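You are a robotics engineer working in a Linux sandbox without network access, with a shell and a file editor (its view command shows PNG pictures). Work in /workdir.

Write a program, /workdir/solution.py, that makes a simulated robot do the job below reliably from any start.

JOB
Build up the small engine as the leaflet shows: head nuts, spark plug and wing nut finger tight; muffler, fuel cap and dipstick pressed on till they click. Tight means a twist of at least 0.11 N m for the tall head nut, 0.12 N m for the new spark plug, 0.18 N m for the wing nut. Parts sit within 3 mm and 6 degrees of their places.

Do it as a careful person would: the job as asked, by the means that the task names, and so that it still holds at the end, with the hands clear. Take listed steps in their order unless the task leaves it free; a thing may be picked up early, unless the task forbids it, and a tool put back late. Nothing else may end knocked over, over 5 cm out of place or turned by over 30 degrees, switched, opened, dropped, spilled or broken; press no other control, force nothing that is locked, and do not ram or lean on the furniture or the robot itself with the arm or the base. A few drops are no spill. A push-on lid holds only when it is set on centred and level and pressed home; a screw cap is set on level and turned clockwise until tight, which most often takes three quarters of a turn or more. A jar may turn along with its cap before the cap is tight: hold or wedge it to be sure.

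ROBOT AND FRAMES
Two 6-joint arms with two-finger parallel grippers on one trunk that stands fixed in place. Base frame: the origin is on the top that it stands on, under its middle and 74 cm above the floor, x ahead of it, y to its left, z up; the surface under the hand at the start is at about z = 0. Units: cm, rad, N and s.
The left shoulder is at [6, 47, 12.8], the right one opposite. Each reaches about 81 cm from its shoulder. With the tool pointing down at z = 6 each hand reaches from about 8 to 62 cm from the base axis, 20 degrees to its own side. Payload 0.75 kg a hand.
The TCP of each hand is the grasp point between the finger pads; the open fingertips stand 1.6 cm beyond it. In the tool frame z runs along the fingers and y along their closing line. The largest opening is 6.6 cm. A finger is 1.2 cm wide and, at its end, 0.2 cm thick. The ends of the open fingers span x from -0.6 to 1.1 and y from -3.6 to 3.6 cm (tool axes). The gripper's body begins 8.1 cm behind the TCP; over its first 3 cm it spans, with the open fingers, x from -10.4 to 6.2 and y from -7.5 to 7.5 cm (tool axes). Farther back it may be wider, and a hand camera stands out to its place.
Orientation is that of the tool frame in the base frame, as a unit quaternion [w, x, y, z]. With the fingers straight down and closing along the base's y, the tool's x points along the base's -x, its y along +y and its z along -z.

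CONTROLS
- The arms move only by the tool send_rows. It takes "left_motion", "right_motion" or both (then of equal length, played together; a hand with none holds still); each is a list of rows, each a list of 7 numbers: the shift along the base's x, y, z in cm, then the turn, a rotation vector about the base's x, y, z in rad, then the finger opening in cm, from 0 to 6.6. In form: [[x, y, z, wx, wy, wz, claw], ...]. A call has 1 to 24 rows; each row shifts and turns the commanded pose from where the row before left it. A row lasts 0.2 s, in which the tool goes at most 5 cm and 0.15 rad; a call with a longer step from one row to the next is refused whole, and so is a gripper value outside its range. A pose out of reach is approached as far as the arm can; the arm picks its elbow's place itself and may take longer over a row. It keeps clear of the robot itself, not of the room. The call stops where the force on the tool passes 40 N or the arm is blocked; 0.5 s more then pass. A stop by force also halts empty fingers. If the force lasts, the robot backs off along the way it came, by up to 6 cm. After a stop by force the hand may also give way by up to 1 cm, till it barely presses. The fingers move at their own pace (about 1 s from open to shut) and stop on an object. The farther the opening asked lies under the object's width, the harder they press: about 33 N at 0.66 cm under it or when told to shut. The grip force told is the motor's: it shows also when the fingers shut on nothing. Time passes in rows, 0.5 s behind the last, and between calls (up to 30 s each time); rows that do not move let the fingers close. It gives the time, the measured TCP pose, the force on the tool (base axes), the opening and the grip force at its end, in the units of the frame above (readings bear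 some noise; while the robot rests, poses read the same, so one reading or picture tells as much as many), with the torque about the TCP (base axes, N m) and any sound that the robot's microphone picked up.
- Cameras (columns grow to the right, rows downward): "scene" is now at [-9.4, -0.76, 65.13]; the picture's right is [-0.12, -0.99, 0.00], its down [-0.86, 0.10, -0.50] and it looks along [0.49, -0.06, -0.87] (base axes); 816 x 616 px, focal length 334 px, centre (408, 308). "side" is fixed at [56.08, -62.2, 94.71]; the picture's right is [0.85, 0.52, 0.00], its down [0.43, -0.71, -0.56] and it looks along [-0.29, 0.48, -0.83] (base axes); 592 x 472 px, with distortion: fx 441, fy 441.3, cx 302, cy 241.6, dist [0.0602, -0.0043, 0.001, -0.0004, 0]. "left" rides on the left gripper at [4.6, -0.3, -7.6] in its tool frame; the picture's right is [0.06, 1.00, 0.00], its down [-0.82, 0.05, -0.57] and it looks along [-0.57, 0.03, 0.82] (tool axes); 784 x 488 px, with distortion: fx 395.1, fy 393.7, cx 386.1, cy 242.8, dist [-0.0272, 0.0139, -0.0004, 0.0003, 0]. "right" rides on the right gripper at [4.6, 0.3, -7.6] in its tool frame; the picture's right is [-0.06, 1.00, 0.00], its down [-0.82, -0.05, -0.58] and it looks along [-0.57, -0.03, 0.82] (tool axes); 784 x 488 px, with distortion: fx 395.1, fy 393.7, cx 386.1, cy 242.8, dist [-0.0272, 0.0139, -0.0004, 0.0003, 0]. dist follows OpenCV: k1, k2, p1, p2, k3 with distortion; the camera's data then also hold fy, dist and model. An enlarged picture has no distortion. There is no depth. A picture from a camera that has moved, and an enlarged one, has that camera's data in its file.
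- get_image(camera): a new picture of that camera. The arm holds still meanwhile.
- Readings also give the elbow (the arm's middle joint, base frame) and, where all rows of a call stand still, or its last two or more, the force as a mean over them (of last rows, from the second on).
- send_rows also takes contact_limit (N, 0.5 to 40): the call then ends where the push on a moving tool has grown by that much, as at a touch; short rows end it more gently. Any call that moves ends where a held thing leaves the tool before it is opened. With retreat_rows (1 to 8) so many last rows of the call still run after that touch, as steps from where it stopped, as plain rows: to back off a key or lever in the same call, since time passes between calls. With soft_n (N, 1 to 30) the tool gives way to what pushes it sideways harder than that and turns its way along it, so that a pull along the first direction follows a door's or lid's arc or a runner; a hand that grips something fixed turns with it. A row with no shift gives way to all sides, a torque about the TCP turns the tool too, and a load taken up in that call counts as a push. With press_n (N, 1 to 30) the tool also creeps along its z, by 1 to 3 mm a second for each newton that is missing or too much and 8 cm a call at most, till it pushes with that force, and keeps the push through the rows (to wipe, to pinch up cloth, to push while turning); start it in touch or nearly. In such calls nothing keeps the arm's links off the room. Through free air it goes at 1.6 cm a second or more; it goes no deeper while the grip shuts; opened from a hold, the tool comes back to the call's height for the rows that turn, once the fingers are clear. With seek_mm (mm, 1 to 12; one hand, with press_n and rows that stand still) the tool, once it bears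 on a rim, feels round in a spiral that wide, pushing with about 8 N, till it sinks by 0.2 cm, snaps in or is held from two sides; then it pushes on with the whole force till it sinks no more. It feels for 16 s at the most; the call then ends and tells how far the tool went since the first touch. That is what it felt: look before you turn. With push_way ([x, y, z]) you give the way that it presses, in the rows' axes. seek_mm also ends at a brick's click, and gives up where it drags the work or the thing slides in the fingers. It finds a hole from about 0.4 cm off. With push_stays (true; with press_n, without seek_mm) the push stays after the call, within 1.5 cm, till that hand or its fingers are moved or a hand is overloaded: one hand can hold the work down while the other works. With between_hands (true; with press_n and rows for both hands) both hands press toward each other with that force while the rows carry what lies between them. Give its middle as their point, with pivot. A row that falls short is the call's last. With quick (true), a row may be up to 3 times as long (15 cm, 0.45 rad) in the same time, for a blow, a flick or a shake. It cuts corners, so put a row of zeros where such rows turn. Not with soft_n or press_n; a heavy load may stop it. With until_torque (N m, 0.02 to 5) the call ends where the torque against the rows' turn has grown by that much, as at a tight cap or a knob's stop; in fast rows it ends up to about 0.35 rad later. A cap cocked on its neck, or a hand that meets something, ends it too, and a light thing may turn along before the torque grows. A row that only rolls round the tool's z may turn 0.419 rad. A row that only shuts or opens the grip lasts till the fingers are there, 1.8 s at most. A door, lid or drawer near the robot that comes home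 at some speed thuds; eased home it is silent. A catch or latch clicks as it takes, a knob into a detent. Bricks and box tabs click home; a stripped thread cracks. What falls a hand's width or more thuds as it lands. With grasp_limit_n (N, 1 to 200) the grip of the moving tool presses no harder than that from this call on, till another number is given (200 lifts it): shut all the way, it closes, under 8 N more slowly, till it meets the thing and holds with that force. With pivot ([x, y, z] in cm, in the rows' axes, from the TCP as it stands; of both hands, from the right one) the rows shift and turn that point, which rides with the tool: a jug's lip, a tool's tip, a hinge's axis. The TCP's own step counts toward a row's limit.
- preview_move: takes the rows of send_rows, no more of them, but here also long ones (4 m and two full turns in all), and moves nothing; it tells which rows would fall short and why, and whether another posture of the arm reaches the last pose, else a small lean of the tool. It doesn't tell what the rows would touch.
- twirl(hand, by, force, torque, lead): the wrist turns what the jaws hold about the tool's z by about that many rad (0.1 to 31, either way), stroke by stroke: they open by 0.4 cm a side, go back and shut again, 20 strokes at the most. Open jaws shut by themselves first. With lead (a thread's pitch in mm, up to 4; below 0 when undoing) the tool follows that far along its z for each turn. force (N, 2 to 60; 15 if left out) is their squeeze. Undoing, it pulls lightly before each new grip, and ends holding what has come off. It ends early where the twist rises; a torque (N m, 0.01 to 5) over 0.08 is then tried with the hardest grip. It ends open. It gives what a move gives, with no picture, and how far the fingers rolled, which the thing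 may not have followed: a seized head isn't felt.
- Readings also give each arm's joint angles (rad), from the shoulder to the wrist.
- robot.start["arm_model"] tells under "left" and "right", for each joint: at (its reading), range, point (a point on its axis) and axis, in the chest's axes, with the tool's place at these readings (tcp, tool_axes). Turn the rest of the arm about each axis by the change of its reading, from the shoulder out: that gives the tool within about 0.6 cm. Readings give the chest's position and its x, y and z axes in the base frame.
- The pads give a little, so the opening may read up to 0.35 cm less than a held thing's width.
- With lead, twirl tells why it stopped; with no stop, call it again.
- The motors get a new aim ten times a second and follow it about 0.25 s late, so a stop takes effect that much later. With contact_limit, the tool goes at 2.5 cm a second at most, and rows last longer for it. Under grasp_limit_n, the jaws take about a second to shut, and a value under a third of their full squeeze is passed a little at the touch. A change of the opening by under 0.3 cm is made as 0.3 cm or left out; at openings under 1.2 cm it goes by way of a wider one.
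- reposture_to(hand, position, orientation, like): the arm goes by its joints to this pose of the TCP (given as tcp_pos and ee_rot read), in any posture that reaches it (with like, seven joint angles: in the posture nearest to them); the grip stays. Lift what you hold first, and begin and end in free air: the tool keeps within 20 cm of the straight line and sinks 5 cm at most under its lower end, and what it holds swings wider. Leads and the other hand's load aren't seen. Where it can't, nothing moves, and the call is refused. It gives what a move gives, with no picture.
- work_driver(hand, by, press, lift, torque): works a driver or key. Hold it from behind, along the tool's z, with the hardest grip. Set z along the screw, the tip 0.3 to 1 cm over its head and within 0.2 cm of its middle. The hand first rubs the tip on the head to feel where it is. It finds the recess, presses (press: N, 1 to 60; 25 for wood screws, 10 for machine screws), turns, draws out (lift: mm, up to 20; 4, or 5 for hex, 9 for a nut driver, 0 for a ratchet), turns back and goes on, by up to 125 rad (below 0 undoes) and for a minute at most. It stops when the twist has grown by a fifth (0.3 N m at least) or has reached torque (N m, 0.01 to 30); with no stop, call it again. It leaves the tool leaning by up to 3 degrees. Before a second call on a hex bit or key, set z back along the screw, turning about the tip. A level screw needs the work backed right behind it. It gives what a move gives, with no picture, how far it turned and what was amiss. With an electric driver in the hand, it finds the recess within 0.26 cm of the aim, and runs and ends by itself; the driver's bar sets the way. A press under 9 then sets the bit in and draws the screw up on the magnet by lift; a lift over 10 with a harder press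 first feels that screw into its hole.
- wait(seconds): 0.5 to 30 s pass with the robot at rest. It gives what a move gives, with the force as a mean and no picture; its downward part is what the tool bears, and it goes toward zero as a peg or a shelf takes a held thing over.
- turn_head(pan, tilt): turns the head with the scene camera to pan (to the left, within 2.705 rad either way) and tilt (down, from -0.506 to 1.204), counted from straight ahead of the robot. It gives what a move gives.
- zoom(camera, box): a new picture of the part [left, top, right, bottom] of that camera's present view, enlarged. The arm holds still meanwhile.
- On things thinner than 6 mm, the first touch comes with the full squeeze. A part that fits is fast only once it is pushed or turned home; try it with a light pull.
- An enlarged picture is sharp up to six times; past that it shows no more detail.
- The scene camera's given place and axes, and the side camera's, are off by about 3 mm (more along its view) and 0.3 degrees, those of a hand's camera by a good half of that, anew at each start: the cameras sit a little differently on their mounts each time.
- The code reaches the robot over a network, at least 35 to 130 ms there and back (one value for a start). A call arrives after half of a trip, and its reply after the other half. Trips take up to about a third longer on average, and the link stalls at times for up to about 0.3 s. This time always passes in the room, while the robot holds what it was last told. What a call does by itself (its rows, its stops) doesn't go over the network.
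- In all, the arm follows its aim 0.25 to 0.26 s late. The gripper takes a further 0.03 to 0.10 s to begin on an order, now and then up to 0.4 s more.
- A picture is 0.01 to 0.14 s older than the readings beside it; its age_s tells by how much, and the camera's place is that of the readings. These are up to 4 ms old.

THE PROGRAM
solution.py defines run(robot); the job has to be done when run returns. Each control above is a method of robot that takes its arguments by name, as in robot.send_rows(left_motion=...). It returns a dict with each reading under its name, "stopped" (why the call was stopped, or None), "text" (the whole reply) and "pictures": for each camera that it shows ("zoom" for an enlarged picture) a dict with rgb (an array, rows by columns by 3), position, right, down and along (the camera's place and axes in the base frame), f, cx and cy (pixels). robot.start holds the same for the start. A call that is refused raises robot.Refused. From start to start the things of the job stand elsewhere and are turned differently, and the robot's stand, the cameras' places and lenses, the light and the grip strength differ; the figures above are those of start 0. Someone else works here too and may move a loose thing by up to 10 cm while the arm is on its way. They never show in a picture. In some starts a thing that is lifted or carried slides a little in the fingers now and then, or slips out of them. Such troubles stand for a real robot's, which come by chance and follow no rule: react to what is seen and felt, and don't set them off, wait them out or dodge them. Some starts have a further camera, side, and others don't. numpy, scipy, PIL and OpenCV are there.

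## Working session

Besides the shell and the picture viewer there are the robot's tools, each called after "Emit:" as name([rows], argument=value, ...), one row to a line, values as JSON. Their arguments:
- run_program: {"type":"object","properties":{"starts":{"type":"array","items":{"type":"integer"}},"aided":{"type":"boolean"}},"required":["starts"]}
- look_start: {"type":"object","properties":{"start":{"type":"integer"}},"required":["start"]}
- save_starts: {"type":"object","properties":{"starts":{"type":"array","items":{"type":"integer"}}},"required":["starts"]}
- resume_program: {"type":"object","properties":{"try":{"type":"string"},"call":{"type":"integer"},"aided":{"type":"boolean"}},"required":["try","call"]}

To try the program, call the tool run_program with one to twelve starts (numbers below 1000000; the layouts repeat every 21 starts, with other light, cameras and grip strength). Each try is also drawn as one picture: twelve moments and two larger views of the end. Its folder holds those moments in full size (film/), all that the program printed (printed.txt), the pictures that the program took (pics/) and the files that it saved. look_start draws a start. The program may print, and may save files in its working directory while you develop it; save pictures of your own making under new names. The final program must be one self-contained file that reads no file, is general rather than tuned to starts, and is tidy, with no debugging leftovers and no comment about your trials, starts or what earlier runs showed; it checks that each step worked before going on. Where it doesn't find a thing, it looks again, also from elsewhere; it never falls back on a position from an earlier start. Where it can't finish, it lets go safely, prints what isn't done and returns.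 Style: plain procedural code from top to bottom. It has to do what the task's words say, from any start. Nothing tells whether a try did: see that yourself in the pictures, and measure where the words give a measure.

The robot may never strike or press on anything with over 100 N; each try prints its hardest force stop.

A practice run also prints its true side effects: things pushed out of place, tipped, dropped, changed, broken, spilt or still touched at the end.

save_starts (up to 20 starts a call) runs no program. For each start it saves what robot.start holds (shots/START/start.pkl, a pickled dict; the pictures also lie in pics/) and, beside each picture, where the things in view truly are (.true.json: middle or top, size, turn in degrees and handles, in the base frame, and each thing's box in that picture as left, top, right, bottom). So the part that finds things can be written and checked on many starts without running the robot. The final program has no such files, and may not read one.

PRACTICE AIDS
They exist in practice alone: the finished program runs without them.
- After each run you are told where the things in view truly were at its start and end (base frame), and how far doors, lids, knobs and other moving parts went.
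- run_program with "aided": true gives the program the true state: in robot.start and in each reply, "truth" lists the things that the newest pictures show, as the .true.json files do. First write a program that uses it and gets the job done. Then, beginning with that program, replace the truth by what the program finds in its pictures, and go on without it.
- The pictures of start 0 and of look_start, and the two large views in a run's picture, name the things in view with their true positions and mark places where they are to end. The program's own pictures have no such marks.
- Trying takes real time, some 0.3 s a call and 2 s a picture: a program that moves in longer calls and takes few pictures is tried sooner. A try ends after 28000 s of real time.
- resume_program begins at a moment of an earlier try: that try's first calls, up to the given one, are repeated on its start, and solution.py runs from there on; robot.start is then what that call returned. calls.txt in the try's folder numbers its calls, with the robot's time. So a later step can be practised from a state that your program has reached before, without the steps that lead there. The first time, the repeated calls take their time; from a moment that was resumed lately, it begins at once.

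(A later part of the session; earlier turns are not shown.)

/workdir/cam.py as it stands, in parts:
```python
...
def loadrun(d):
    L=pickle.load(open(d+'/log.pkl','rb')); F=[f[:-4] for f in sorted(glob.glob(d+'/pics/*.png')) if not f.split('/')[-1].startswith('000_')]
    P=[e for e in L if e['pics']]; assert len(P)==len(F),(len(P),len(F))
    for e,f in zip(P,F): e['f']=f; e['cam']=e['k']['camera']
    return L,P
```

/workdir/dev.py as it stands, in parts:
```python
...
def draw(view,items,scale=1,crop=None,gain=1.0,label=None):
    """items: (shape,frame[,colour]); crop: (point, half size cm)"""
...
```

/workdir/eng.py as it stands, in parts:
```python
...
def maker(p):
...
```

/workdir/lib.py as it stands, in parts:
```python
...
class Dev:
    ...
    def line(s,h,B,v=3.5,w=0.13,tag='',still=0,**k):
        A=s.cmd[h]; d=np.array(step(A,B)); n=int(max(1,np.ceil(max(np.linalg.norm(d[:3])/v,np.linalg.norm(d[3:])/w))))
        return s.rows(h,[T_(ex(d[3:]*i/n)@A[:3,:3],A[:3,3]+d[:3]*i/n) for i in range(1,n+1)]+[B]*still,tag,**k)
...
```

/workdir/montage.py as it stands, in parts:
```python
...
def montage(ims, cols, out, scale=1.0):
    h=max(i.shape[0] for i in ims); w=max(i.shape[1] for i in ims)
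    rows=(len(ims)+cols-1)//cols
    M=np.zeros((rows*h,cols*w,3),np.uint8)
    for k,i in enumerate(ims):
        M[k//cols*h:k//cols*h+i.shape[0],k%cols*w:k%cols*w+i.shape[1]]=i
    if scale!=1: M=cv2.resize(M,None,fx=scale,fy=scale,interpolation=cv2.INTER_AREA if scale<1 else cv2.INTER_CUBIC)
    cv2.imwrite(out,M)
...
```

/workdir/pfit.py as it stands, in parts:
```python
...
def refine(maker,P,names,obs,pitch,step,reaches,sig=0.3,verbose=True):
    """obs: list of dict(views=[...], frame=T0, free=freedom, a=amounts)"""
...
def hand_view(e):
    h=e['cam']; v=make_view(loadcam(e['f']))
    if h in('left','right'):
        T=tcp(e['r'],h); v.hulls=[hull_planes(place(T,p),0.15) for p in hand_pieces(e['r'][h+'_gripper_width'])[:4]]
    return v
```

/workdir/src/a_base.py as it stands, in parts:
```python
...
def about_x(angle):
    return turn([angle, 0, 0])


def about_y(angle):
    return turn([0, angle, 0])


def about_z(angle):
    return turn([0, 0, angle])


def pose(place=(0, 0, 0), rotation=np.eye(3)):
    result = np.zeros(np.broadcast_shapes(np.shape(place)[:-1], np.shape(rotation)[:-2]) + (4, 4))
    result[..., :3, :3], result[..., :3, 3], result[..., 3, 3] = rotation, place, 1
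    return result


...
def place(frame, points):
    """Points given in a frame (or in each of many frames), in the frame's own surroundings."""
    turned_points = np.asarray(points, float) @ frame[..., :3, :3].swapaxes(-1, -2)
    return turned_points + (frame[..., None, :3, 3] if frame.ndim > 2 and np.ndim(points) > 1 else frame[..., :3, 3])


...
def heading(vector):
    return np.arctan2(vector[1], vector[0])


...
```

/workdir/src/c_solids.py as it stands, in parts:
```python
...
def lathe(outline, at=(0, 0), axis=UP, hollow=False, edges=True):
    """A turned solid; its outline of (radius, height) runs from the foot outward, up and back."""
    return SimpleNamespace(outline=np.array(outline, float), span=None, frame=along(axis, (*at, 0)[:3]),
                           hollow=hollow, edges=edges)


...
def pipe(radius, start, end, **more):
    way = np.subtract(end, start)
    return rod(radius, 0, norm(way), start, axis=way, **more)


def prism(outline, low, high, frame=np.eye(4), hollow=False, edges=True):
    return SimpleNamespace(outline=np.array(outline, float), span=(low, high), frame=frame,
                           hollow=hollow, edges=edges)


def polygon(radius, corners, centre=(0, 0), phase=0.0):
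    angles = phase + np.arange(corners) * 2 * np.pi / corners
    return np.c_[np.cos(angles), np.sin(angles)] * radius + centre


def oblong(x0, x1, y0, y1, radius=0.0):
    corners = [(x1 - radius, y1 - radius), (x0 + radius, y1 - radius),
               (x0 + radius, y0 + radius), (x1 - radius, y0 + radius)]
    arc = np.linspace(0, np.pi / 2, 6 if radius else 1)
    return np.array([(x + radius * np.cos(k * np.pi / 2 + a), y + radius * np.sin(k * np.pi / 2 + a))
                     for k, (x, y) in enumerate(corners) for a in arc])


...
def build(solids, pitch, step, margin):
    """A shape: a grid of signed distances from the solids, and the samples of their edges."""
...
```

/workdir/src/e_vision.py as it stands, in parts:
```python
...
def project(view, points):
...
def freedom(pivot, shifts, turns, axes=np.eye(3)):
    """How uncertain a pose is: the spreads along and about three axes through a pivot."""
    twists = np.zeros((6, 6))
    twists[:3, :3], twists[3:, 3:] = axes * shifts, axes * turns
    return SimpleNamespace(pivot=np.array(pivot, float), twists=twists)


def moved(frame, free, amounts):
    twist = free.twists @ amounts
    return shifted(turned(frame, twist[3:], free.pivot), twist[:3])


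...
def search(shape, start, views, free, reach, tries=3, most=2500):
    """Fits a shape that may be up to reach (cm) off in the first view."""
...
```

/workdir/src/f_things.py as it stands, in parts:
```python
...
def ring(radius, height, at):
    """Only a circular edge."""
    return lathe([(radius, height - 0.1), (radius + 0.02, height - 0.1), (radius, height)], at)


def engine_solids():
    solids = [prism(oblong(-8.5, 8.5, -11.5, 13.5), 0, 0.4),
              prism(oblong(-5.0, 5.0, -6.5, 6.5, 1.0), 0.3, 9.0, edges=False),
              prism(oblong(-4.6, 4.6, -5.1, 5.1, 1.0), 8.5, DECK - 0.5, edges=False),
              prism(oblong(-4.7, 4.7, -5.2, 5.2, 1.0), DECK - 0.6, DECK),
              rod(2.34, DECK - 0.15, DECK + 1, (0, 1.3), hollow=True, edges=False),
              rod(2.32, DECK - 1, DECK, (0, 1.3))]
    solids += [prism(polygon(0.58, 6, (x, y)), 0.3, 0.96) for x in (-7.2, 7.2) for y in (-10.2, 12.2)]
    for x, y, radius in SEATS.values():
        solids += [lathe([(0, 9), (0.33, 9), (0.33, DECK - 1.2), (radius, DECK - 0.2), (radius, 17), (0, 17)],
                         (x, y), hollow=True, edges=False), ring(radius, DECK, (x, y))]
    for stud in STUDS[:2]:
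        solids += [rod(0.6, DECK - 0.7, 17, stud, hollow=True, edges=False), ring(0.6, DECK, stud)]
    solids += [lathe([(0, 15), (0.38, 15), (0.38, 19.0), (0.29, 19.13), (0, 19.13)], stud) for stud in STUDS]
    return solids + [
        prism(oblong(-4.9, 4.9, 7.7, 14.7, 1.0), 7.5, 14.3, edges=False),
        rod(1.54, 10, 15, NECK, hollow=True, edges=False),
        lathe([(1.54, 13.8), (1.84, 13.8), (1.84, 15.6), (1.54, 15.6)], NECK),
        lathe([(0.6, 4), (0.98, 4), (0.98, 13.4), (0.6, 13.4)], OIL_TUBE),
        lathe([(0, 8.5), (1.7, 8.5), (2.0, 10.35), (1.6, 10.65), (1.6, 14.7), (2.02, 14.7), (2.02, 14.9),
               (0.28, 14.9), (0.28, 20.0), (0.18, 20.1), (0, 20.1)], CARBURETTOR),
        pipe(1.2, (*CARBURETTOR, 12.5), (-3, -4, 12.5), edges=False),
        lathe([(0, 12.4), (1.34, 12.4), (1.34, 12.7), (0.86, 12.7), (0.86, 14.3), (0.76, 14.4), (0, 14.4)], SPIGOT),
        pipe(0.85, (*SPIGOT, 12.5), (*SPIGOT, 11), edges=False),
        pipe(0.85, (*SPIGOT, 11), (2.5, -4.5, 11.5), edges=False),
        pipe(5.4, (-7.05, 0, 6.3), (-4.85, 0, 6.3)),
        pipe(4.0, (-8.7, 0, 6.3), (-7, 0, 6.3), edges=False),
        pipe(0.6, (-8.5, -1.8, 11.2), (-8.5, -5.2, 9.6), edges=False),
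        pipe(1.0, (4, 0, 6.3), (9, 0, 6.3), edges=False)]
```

View /workdir/v/a.png

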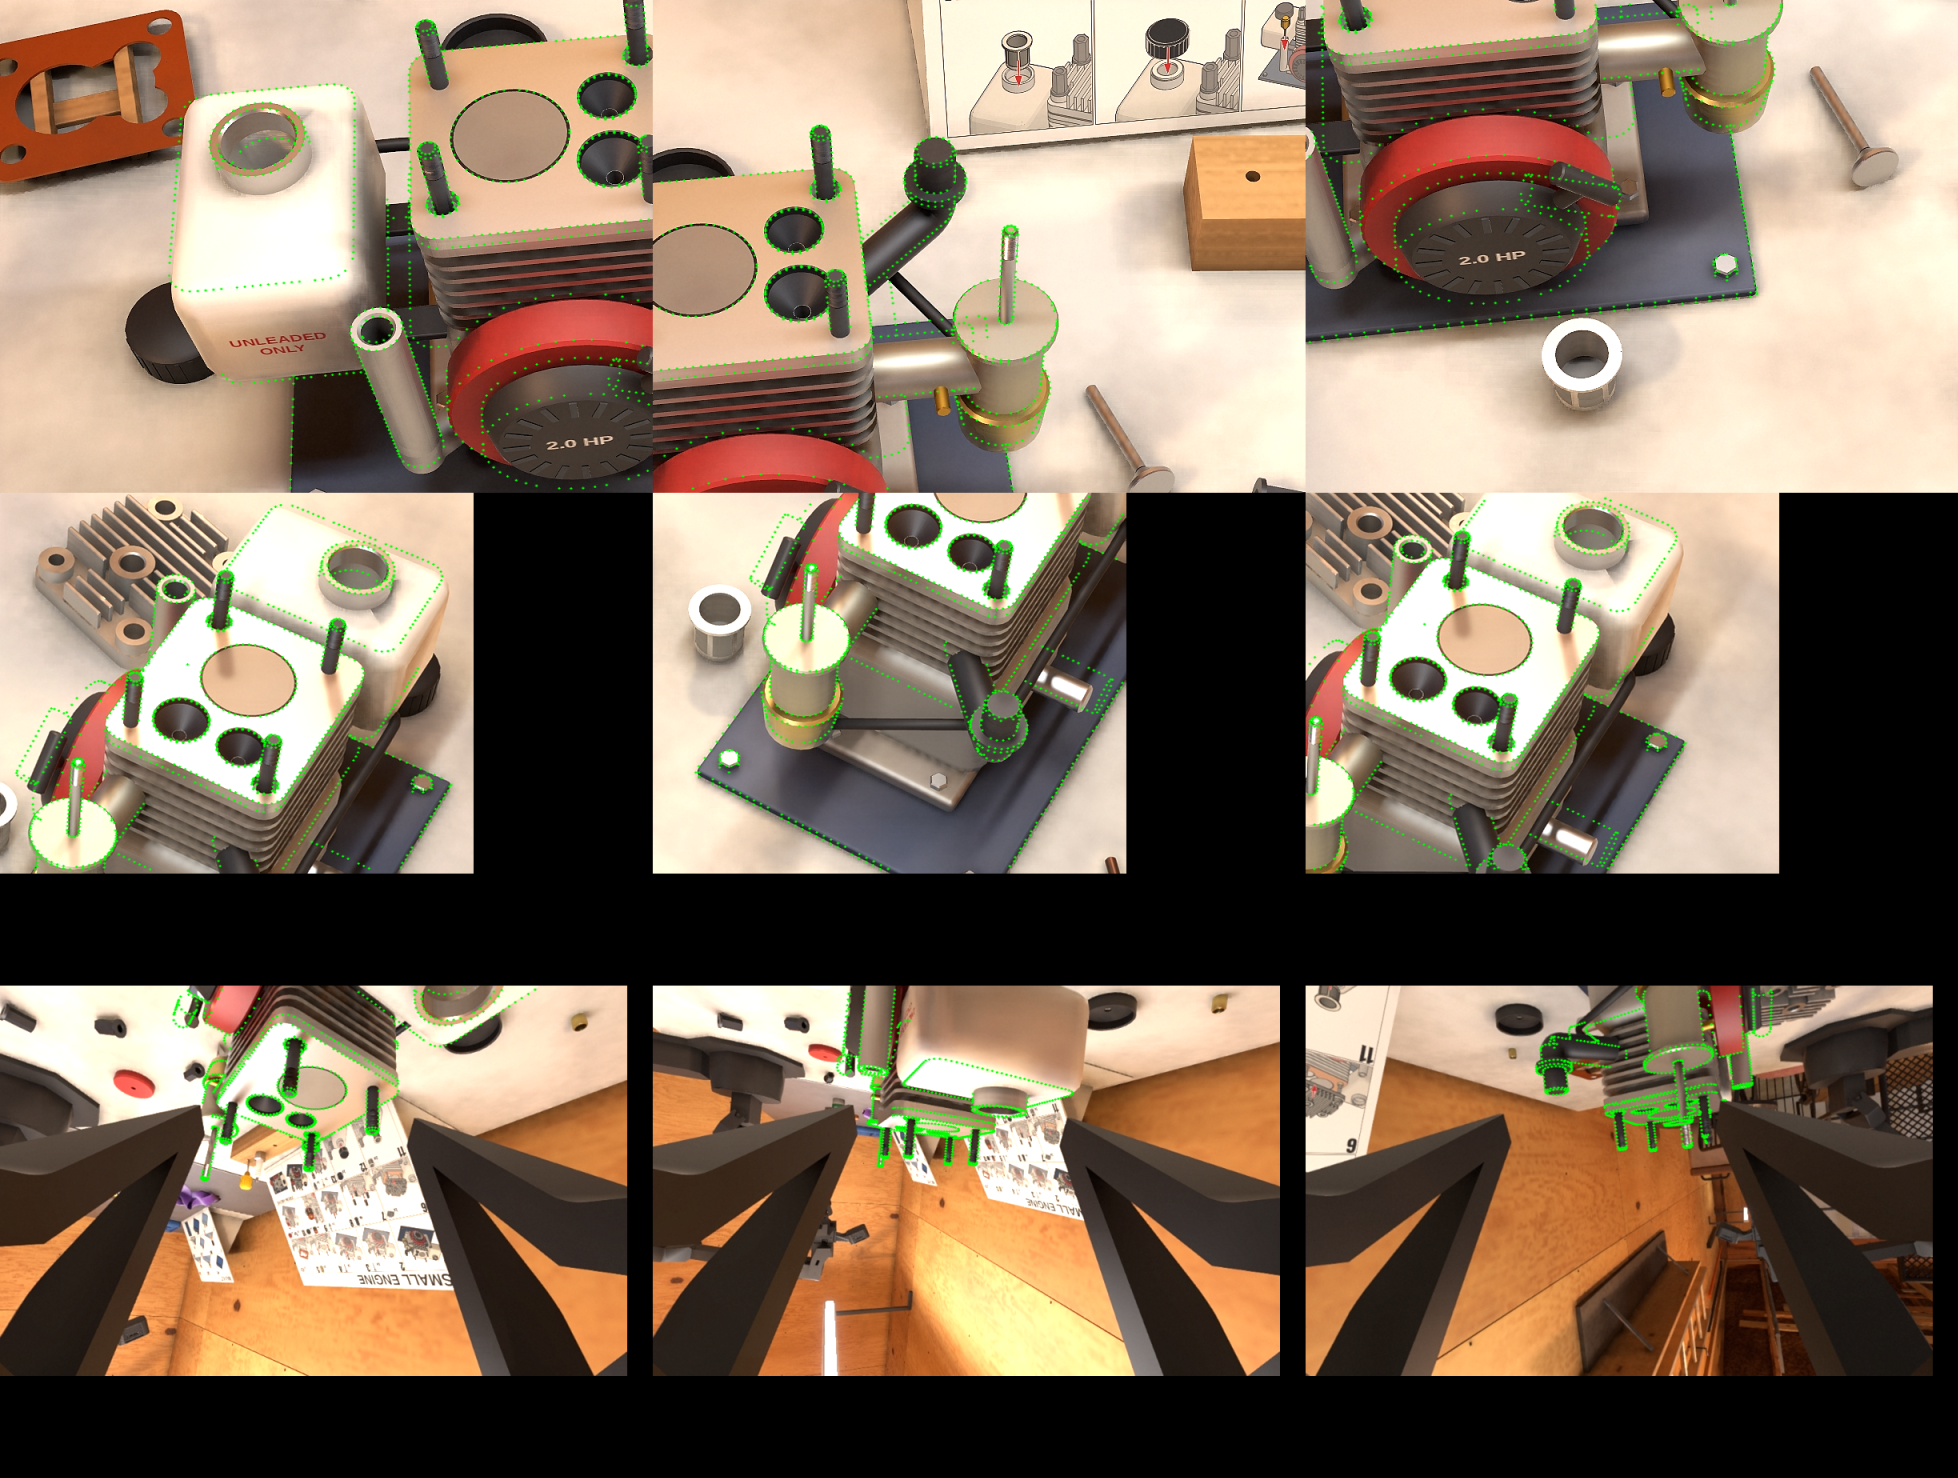

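```bash
cd /workdir; python - <<'EOF'
s=open('src/f_things.py').read()
s=s.replace("prism(oblong(-4.9, 4.9, 7.7, 14.7, 1.0), 7.5, 14.3, edges=False)","prism(oblong(-4.9, 5.2, 7.4, 14.7, 1.0), 7.5, 14.3, edges=False)")
s=s.replace("pipe(0.6, (-8.5, -1.8, 11.2), (-8.5, -5.2, 9.6), edges=False),","pipe(0.6, (-7.7, -2.6, 11.4), (-7.7, -5.4, 9.4), edges=False),\n        pipe(0.4, (5.6, 8, 7.8), (5.6, -6, 8), edges=False), pipe(0.4, (5.6, -6, 8), (-2, -10, 9), edges=False),")
s=s.replace("pipe(1.0, (4, 0, 6.3), (9, 0, 6.3), edges=False)","pipe(1.0, (4, 0, 6.3), (8.4, 0, 6.3), edges=False)")
open('src/f_things.py','w').write(s)
EOF
cat > parts1.py <<'EOF'
from pfit import *
R={r:loadrun('runs/'+r)[1] for r in ('006_start2','006_start7','007_start15')}; a,b,c=R
N=SimpleNamespace
def lying(c,yaw,tl,h): 
    Rm=about_z(yaw)@about_y(tl*DEG); return pose(np.array(c)-Rm[:,2]*h/2,Rm)
def wing(p):
    w=np.array([(p.x0,p.z0),(p.x1,p.z1),(1.8,p.z2),(p.x3,2.0),(p.x4,p.z4),(p.x0,p.z5)])
    return [lathe([(p.ri,0),(p.r,0),(p.r,p.h),(p.ri,p.h)])]+[prism(w*[s,1],-p.t,p.t,pose(rotation=about_x(np.pi/2))) for s in(1,-1)]
M={
'intake':(lambda p:[lathe([(0,0),(p.r-.08,0),(p.r,.1),(p.r,p.z1),(p.r2,p.z1),(1.2,p.z2),(1.2,7),(0,7)])],dict(r=.275,z1=5.8,r2=.33,z2=6.8),a,[1,3,5,7,9],(13.8,-14.3,.7),82,7),
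'exhaust':(lambda p:[lathe([(0,0),(p.r-.08,0),(p.r,.1),(p.r,p.z1),(p.r2,p.z1),(1.0,p.z2),(1.0,7),(0,7)])],dict(r=.275,z1=5.8,r2=.33,z2=6.8),a,[11,13],(5.5,-32,.7),84,7),
'nut':(lambda p:[lathe([(p.ri,0),(p.rf,0),(p.rf,p.hf),(p.ri,p.hf)]),prism(polygon(p.R,6),p.hf-.05,2.8),rod(p.ri,-1,4,hollow=True,edges=False),ring(p.ri,2.8,(0,0))],dict(ri=.43,rf=1.05,hf=.25,R=.92),c,[1,3,5,7,9],(17.3,-5.1,.9),97,2.8),
'element':(lambda p:[lathe([(p.ri,0),(2.55,0),(2.55,p.e),(p.ri,p.e)]),lathe([(p.ri,p.h-p.e),(2.55,p.h-p.e),(2.55,p.h),(p.ri,p.h)]),lathe([(p.ri+.2,.1),(p.rp,.1),(p.rp,3.5),(p.ri+.2,3.5)])],dict(ri=1.35,e=.3,h=3.6,rp=2.48),c,[11,13],(15.8,-12.3,1.8),0,3.6),
'lid':(lambda p:[lathe([(2.7,0),(2.9,0),(2.9,p.z1),(p.r1,p.h),(p.ri,p.h),(p.ri,1.0),(2.7,1.0)])],dict(z1=.9,r1=2.7,h=1.2,ri=.35),c,[15,17,19],(37.8,-50.6,.6),0,1.2),
'wing':(wing,dict(x0=.62,z0=.15,x1=1.45,z1=.8,z2=1.6,x3=1.55,x4=1.1,z4=1.9,z5=1.0,ri=.33,r=.75,h=1.0,t=.25),c,[21,23,25,27,29],(26.5,-22.3,.75),90,2.0),
'pan':(lambda p:[lathe([(p.ri,0),(2.9,0),(2.9,p.h),(p.rw,p.h),(p.rw,p.f),(p.ri,p.f)])],dict(ri=.35,h=1.3,rw=2.75,f=.2),a,[61,63],(13.3,6.9,.65),0,1.3),
'strainer':(lambda p:[lathe([(0,0),(p.r0,0),(p.r,p.z0),(p.r,p.zf),(1.7,p.zf),(1.7,p.h),(p.ri,p.h),(p.ri,.3),(0,.3)])],dict(r0=1.2,r=1.4,z0=.3,zf=3.0,h=3.2,ri=1.15),a,[65,67,69],(23.4,21.3,1.6),0,3.2),
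'cap':(lambda p:[lathe([(1.9,0),(p.r,0),(p.r,p.h),(0,p.h),(0,1.5),(1.9,1.5)])],dict(r=2.2,h=1.8),a,[71,73,75],(25.8,41.3,.9),0,1.8),
'dowel':(lambda p:[lathe([(p.ri,0),(p.r1,0),(.6,p.c),(.6,1.4-p.c),(p.r1,1.4),(p.ri,1.4)])],dict(ri=.44,r1=.52,c=.12),c,[39,41],(19.4,9.4,.7),0,1.4),
'muffler':(lambda p:[lathe([(p.ri,0),(p.rn,0),(p.rn,p.z1),(p.rb,p.z2),(p.rb,p.zb-.15),(2.1,p.zb),(p.rb,p.zb+.15),(p.rb,p.z3),(p.rt,7.5),(0,7.5),(0,1.8),(p.ri,1.8)])],dict(ri=.9,rn=1.2,z1=1.8,rb=2.0,z2=2.6,zb=4.6,z3=6.6,rt=1.2),b,[17,19,21,23],(12.3,28.9,2.05),90,7.5),
}
ims=[]
for n in sys.argv[1:]:
    mk,P,run,ks,C,tl,h=M[n]; maker=lambda p:mk(N(**p)); sh=build(maker(P),.12,.05,.3); obs=[]; G=[[hand_view(R[run][k-1]),hand_view(R[run][k])] for k in ks]
    def pose_for(y):
        T=lying(C,y,tl,h)
        return T@pose(rotation=about_z(np.pi/2)) if n in('wing','nut') else T
    def go(T,g): 
        f=freedom(g[0].frame[:3,3],[.4]*3,[3*DEG]*3); f=freedom(C,[1.5,1.5,.6],[.05,.05,.12]); return search(sh,T,g,f,3.0,tries=2)
    yaws=np.arange(0,360,15)*DEG if tl else [0]
    best=max([(go(pose_for(y),G[1]).score,y) for y in yaws])[1]
    for g in G:
        r=go(pose_for(best),g)
        if r.score>.25: obs.append(dict(views=g,frame=pose_for(best),free=r.free,a=r.amounts))
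    print(n,round(best/DEG),len(obs),end=': '); Q=refine(maker,P,list(P),obs,.12,.05,[.2,.15,.1,.07,.05,.04,.03],sig=.2); print('   ',[o['score'].tolist() for o in obs])
    sh=build(maker(Q),.12,.05,.3)
    for o in obs[-2:]:
        T=moved(o['frame'],o['free'],o['a']); ims.append(draw(o['views'][1],[(sh,T)],crop=(place(T,sh.middle),sh.size*.95,380),gain=1.2))
montage(ims,6,'v/a.png',.85)
EOF
python parts1.py intake exhaust nut element lid wing pan strainer cap dowel muffler
```

```text
intake 135 4: r=0.299, z1=5.895, r2=0.296, z2=6.782
    [[0.37, 0.32], [0.73, 0.85], [0.45, 0.4], [0.42, 0.38]]
exhaust 330 2: r=0.285, z1=5.864, r2=0.326, z2=7.000
    [[0.77, 0.82], [0.77, 0.82]]
nut 315 5: ri=0.552, rf=1.017, hf=0.251, R=0.846
    [[0.77, 0.9], [0.75, 0.93], [0.69, 0.85], [0.28, 0.34], [0.47, 0.51]]
element 0 2: ri=1.396, e=0.382, h=3.506, rp=2.548
    [[0.74, 0.78], [0.69, 0.71]]
lid 0 3: z1=0.878(±0.04), r1=2.766, h=1.218, ri=0.344
    [[0.86, 0.77], [0.82, 0.84], [0.83, 0.87]]
wing 240 5: x0=0.738, z0=0.013, x1=1.201(±0.03), z1=0.395(±0.04), z2=1.211, x3=1.605, x4=0.934, z4=1.907, z5=0.853(±0.03), ri=0.333, r=0.757, h=0.919, t=0.175
    [[0.63, 0.76], [0.54, 0.76], [0.59, 0.77], [0.62, 0.77], [0.65, 0.75]]
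pan 0 2: ri=0.304, h=1.279, rw=2.756, f=0.184
    [[0.75, 0.82], [0.78, 0.85]]
strainer 0 3: r0=1.324, r=1.323, z0=-0.003, zf=2.800, h=3.003, ri=1.123
    [[0.84, 0.91], [0.72, 0.85], [0.69, 0.8]]
cap 0 3: r=2.342(±0.04), h=1.758(±0.03)
    [[0.75, 0.95], [0.77, 0.88], [0.84, 0.9]]
dowel 0 2: ri=0.463, r1=0.463, c=0.155
    [[0.81, 0.75], [0.68, 0.81]]
muffler 225 4: ri=0.882, rn=1.350, z1=1.883, rb=2.091, z2=2.686, zb=4.574(±0.16), z3=6.811, rt=1.567
    [[0.63, 0.59], [0.63, 0.69], [0.58, 0.58], [0.58, 0.69]]
```

View /workdir/v/a.png

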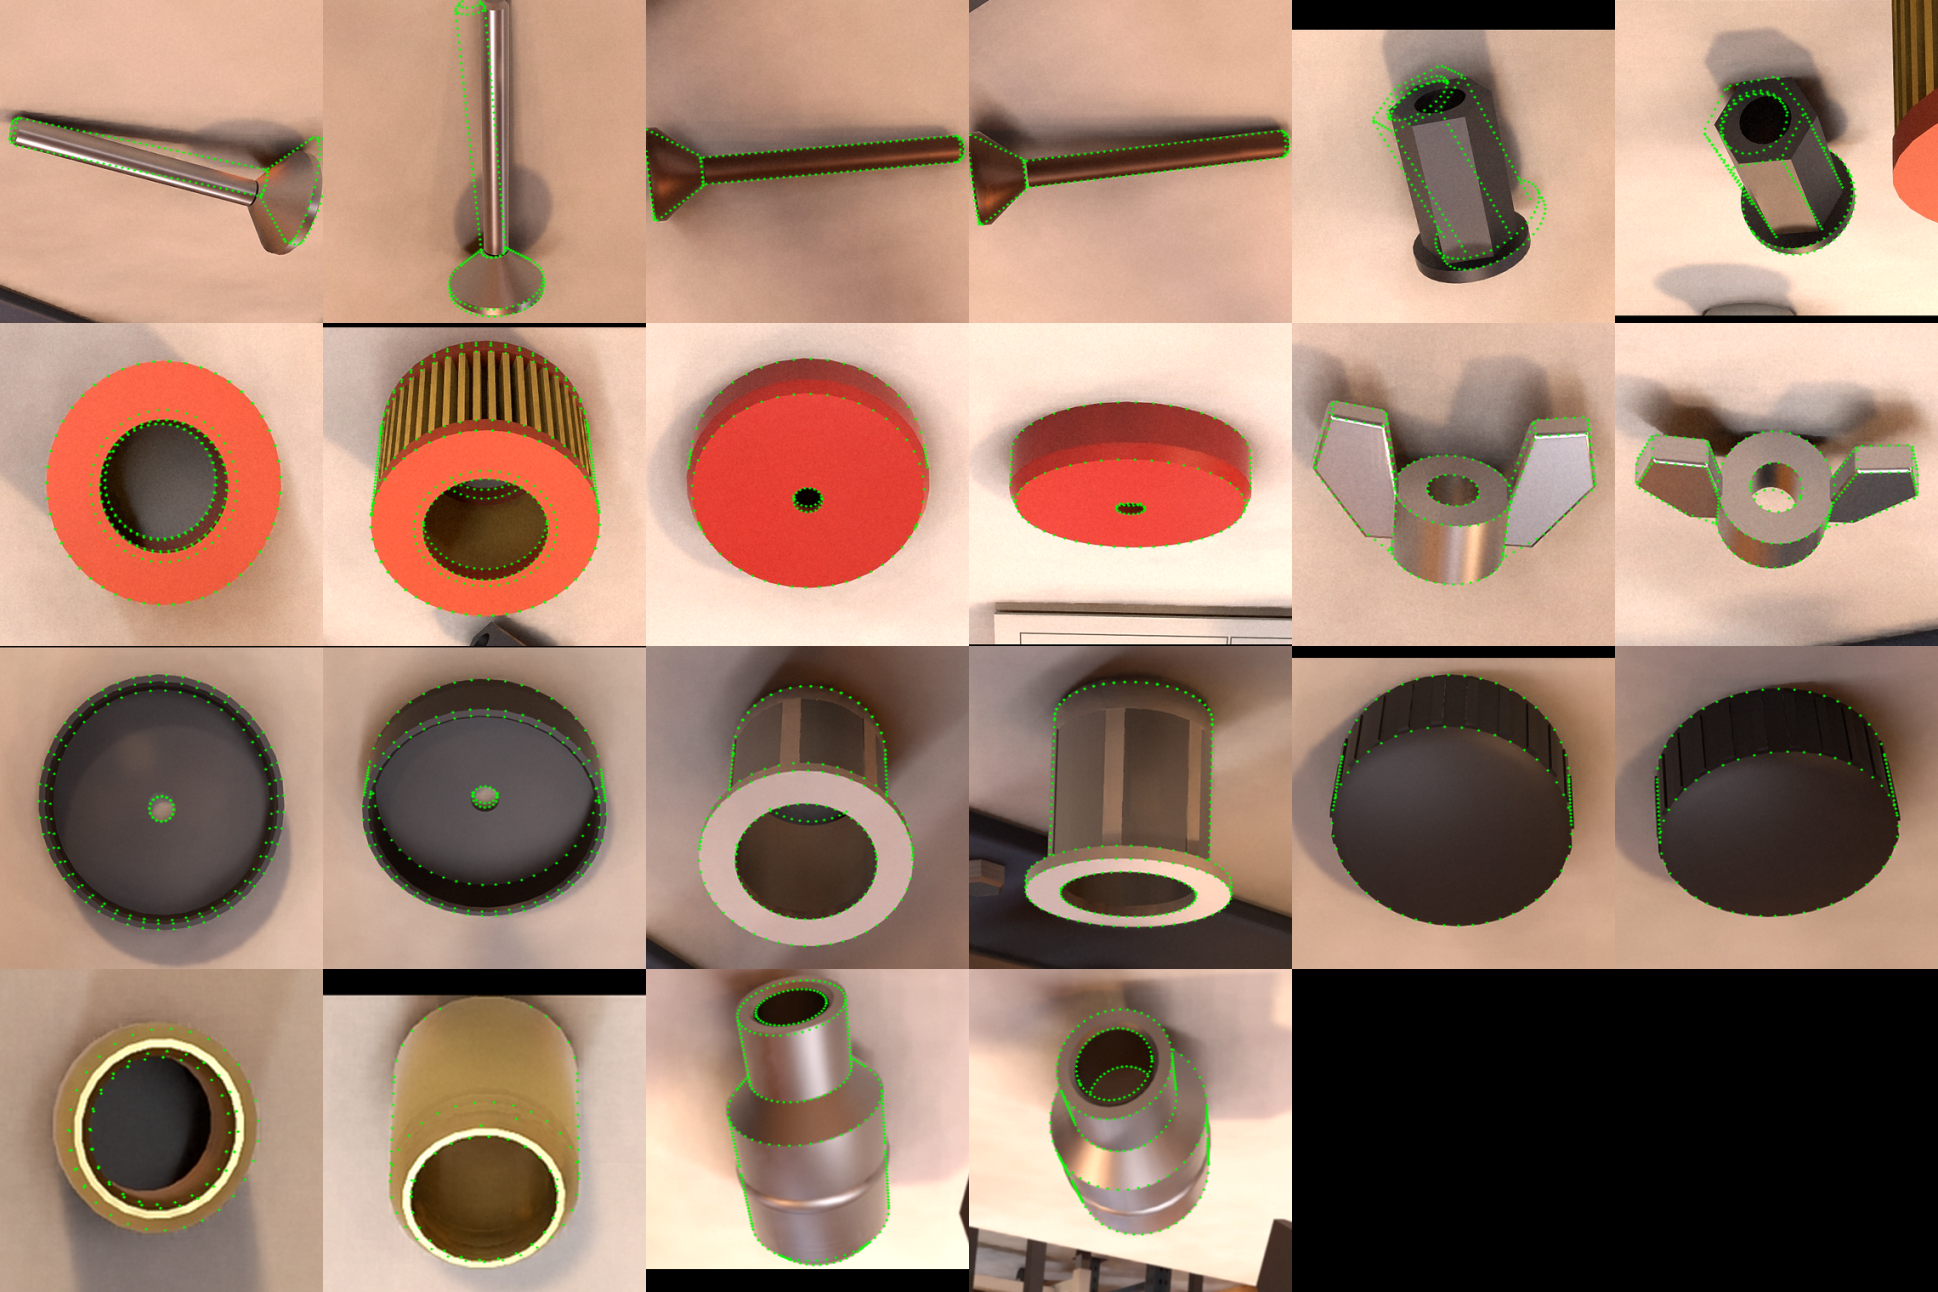

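```bash
cd /workdir; cat > parts2.py <<'EOF'
from pfit import *
R={r:loadrun('runs/'+r)[1] for r in ('006_start7','007_start15')}; b,c=R
N=SimpleNamespace
def rect(v,T,z,half=6,px=700):
    g=np.stack(np.meshgrid(np.linspace(half,-half,px),np.linspace(half,-half,px)),-1)[...,::-1]
    uv=project(v,place(T,np.dstack([g,np.full((px,px),z)]))); im=cv2.remap(v.rgb[:,:,::-1],uv.astype(np.float32),None,cv2.INTER_CUBIC)
    for k in range(-half,half+1):
        u=int((half-k)/2/half*px); cv2.line(im,(u,0),(u,8),(255,0,0)); cv2.putText(im,str(k),(u-5,22),0,.4,(255,0,0)); cv2.line(im,(0,u),(8,u),(255,0,0)); cv2.putText(im,str(k),(10,u+4),0,.4,(255,0,0))
    return im
gas=[prism(oblong(-4.7,4.7,-5.2,5.2,1.0),0,.2)]+[rod(.68,-1,1,s,hollow=True,edges=False) for s in STUDS]+[ring(.68,.2,s) for s in STUDS]
hd=[prism(oblong(-4.7,4.7,-5.2,5.2,1.0),0,1.0)]+[lathe([(.48,.5),(1.05,.5),(1.05,1.8),(.48,1.8)],s) for s in STUDS]+[prism(oblong(-4.4,4.4,-2.4,2.4),.5,3,edges=False)]
ims=[]
for S,ks,C,zs in ((gas,[11,13],(51.3,30.1,1.2),[.2]),(hd,[1,3,7],(29.8,26.5,0),[3.])):
    sh=build(S,.2,.08,.3)
    for k in ks:
        g=[hand_view(R[b][k-1]),hand_view(R[b][k])]
        r=max([search(sh,pose(C,about_z(y)),g,freedom(C,[1.5,1.5,.6],[.05,.05,.12]),3.0,tries=1) for y in np.arange(0,360,6)*DEG],key=lambda r:r.score)
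        print(k,r.score,r.frame[:3,3],heading(r.frame[:3,0])/DEG)
        for z in zs: ims.append(rect(g[1],r.frame,z))
ims[1]=ims[0] if 0 else ims[1]
montage(ims,3,'v/a.png',.9)
EOF
python parts2.py; grep -o '"name": "[a-z ]*\(gasket\|head\)", [^}]*' shots/7/pics/*scene*.true.json
```

```text
11 0.7297539975855346 [51.545 28.936  1.629] 16.092018414353426
13 0.6980323720032612 [52.326 29.169  2.161] 16.728934537280104
1 0.5150018476647693 [29.659 24.32   0.223] 135.53868909658632
3 0.3519933978903086 [28.665 24.762  0.464] 136.34774709720858
7 0.2941461587677032 [30.84  24.461 -0.134] 137.94423368869397
"name": "copper head gasket", "centre": [51.3, 30.1, 1.3], "size": [10.4, 9.4, 0.2], "yaw": -79.0, "tilt": 0, "foot_top_z": [1.2, 1.4], "box": [212, 200, 266, 241]
"name": "cylinder head", "centre": [29.8, 26.5, 1.5], "size": [10.4, 9.4, 3.0], "yaw": 40.0, "tilt": 0, "foot_top_z": [0.0, 3.0], "box": [205, 276, 280, 344]
```

View /workdir/v/a.png

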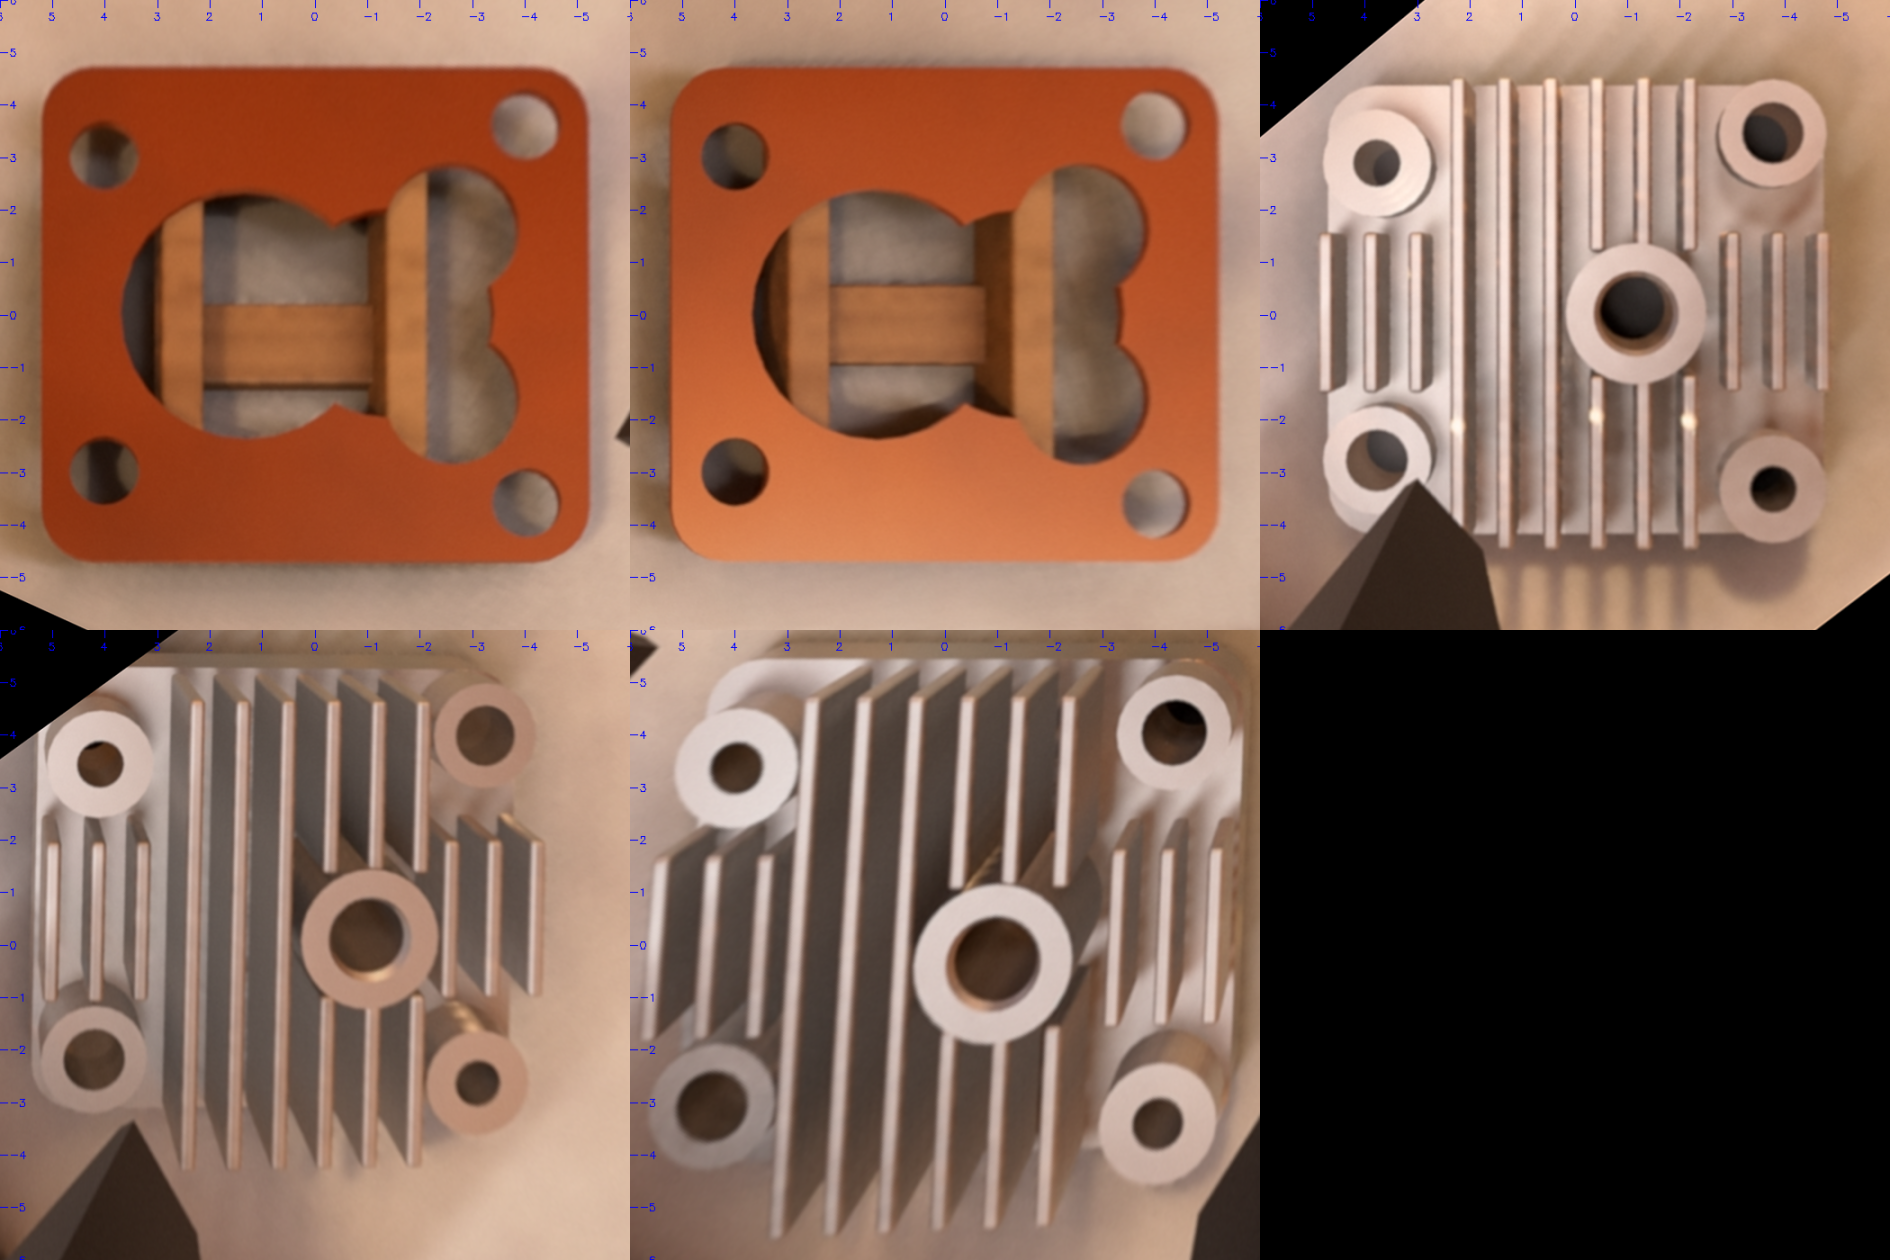

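```bash
cd /workdir; cat > parts3.py <<'EOF'
from pfit import *
R={r:loadrun('runs/'+r)[1] for r in ('006_start7','007_start15')}; b,c=R
N=SimpleNamespace
def head(p):
    S=[prism(oblong(-4.7,4.7,-5.2,5.2,1.0),0,p.base)]
    for k in range(12):
        y=(k-5.5)*p.pitch
        for x0,x1 in ([(-p.ls,p.ls)] if abs(k-5.5)>3 else [(-p.ll,-p.cut),(p.cut,p.ll)] if k<6 else [(-p.ll,p.ll)]): S.append(prism(oblong(x0,x1,y-p.t,y+p.t),p.base,3))
    S+=[lathe([(r,0),(p.rb,0),(p.rb,p.hb),(r,p.hb)],s) for s,r in zip(STUDS,(p.r1,p.r1,p.r2,p.r2))]
    return S+[lathe([(p.rh,.5),(p.rp,.5),(p.rp,p.hp),(p.rh,p.hp)],(0,p.py))]
def rack(p):
    S=[prism(oblong(-p.wx,p.wx,-p.y0,p.y1),0,p.h)]
    S+=[prism(polygon(1.21,6,phase=p.ph),p.h0,p.h1),lathe([(0,p.h1),(p.ri,p.h1),(p.ri2,p.h2),(p.rt,p.h2),(p.rt,10.0),(0,10.0)])]
    return S+[lathe([(0,3),(p.dr,3),(p.dr,p.d0),(p.dp0,p.d0),(p.dp,p.d1),(p.dp,p.d2),(p.dk,p.d2),(p.dk,p.d3),(p.dt,p.d4),(0,p.d4)],(0,-p.dy))]
ims=[]
for mk,P,run,ks,C,yaws in ((head,dict(base=1.,pitch=.86,ls=1.5,ll=4.45,cut=1.2,t=.12,rb=1.1,hb=2.0,r1=.63,r2=.46,rh=.72,rp=1.35,hp=3.,py=-1.2),b,[1,3,7,9],(29.8,26.5,0),[133]),
   (rack,dict(wx=2.3,y0=7.2,y1=12.,h=4.0,ph=.3,h0=4.4,h1=5.6,ri=.62,ri2=.55,h2=9.0,rt=.3,dr=.2,d0=7.8,dp0=.3,dp=.55,d1=8.4,d2=9.0,dk=1.15,d3=11.,dt=.85,d4=11.3,dy=4.6),c,[31,33,35,37],(44.7,-31.9,0),[-12,-6,0,6,12])):
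    maker=lambda p:mk(N(**p)); sh=build(maker(P),.2,.07,.3); obs=[]
    for k in ks:
        g=[hand_view(R[run][k-1]),hand_view(R[run][k])]
        r,y=max([(search(sh,pose(C,about_z(y*DEG)),g,freedom(np.array(C)+[0,0,4*(mk==rack)],[1.5,1.5,.6],[.05,.05,.12]),3.0,tries=4),y) for y in yaws],key=lambda r:r[0].score); print(k,y,r.score,r.frame[:3,3])
        obs.append(dict(views=g,frame=pose(C,about_z(y*DEG)),free=r.free,a=r.amounts))
    Q=refine(maker,P,list(P),obs,.2,.07,[.5,.4,.3,.3,.2,.15,.1,.07,.05,.04],sig=.4); print('   ',[o['score'].tolist() for o in obs])
    sh=build(maker(Q),.2,.07,.3)
    for o in obs:
        T=moved(o['frame'],o['free'],o['a']); ims.append(draw(o['views'][1],[(sh,T)],crop=(place(T,[0,0,2] if mk==head else [0,-2,7]),7,500),gain=1.1))
montage(ims,4,'v/a.png',.95)
EOF
python parts3.py
```

```text
1 133 0.476492728228399 [29.684 24.429 -0.361]
3 133 0.4284555215793914 [28.536 24.705  0.319]
7 133 0.3222981214277126 [30.652 24.909  1.037]
9 133 0.2776973469007612 [31.99  26.947  0.386]
base=1.207, pitch=0.889, ls=1.817, ll=4.532, cut=1.015, t=0.000, rb=1.115, hb=2.219, r1=0.579, r2=0.396, rh=0.717, rp=1.383, hp=3.205, py=-1.124
    [[0.6, 0.52], [0.5, 0.56], [0.49, 0.46], [0.42, 0.4]]
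31 -6 0.3615224160248398 [ 43.971 -32.44   -0.296]
33 0 0.40030135826051644 [ 43.64  -32.555   0.246]
35 -6 0.43685700128644134 [ 44.31  -32.197  -0.101]
37 -6 0.4139843593063751 [ 44.494 -32.494   0.303]
wx=2.692, y0=7.679, y1=12.604(±0.03), h=4.150, ph=-0.004, h0=4.250, h1=5.715, ri=0.615, ri2=0.601, h2=9.374, rt=0.298, dr=0.195, d0=7.977, dp0=0.660, dp=0.560, d1=8.169(±0.03), d2=8.794, dk=1.165, d3=10.658, dt=0.869, d4=11.070, dy=4.779
    [[0.52, 0.54], [0.52, 0.55], [0.62, 0.62], [0.51, 0.54]]
```

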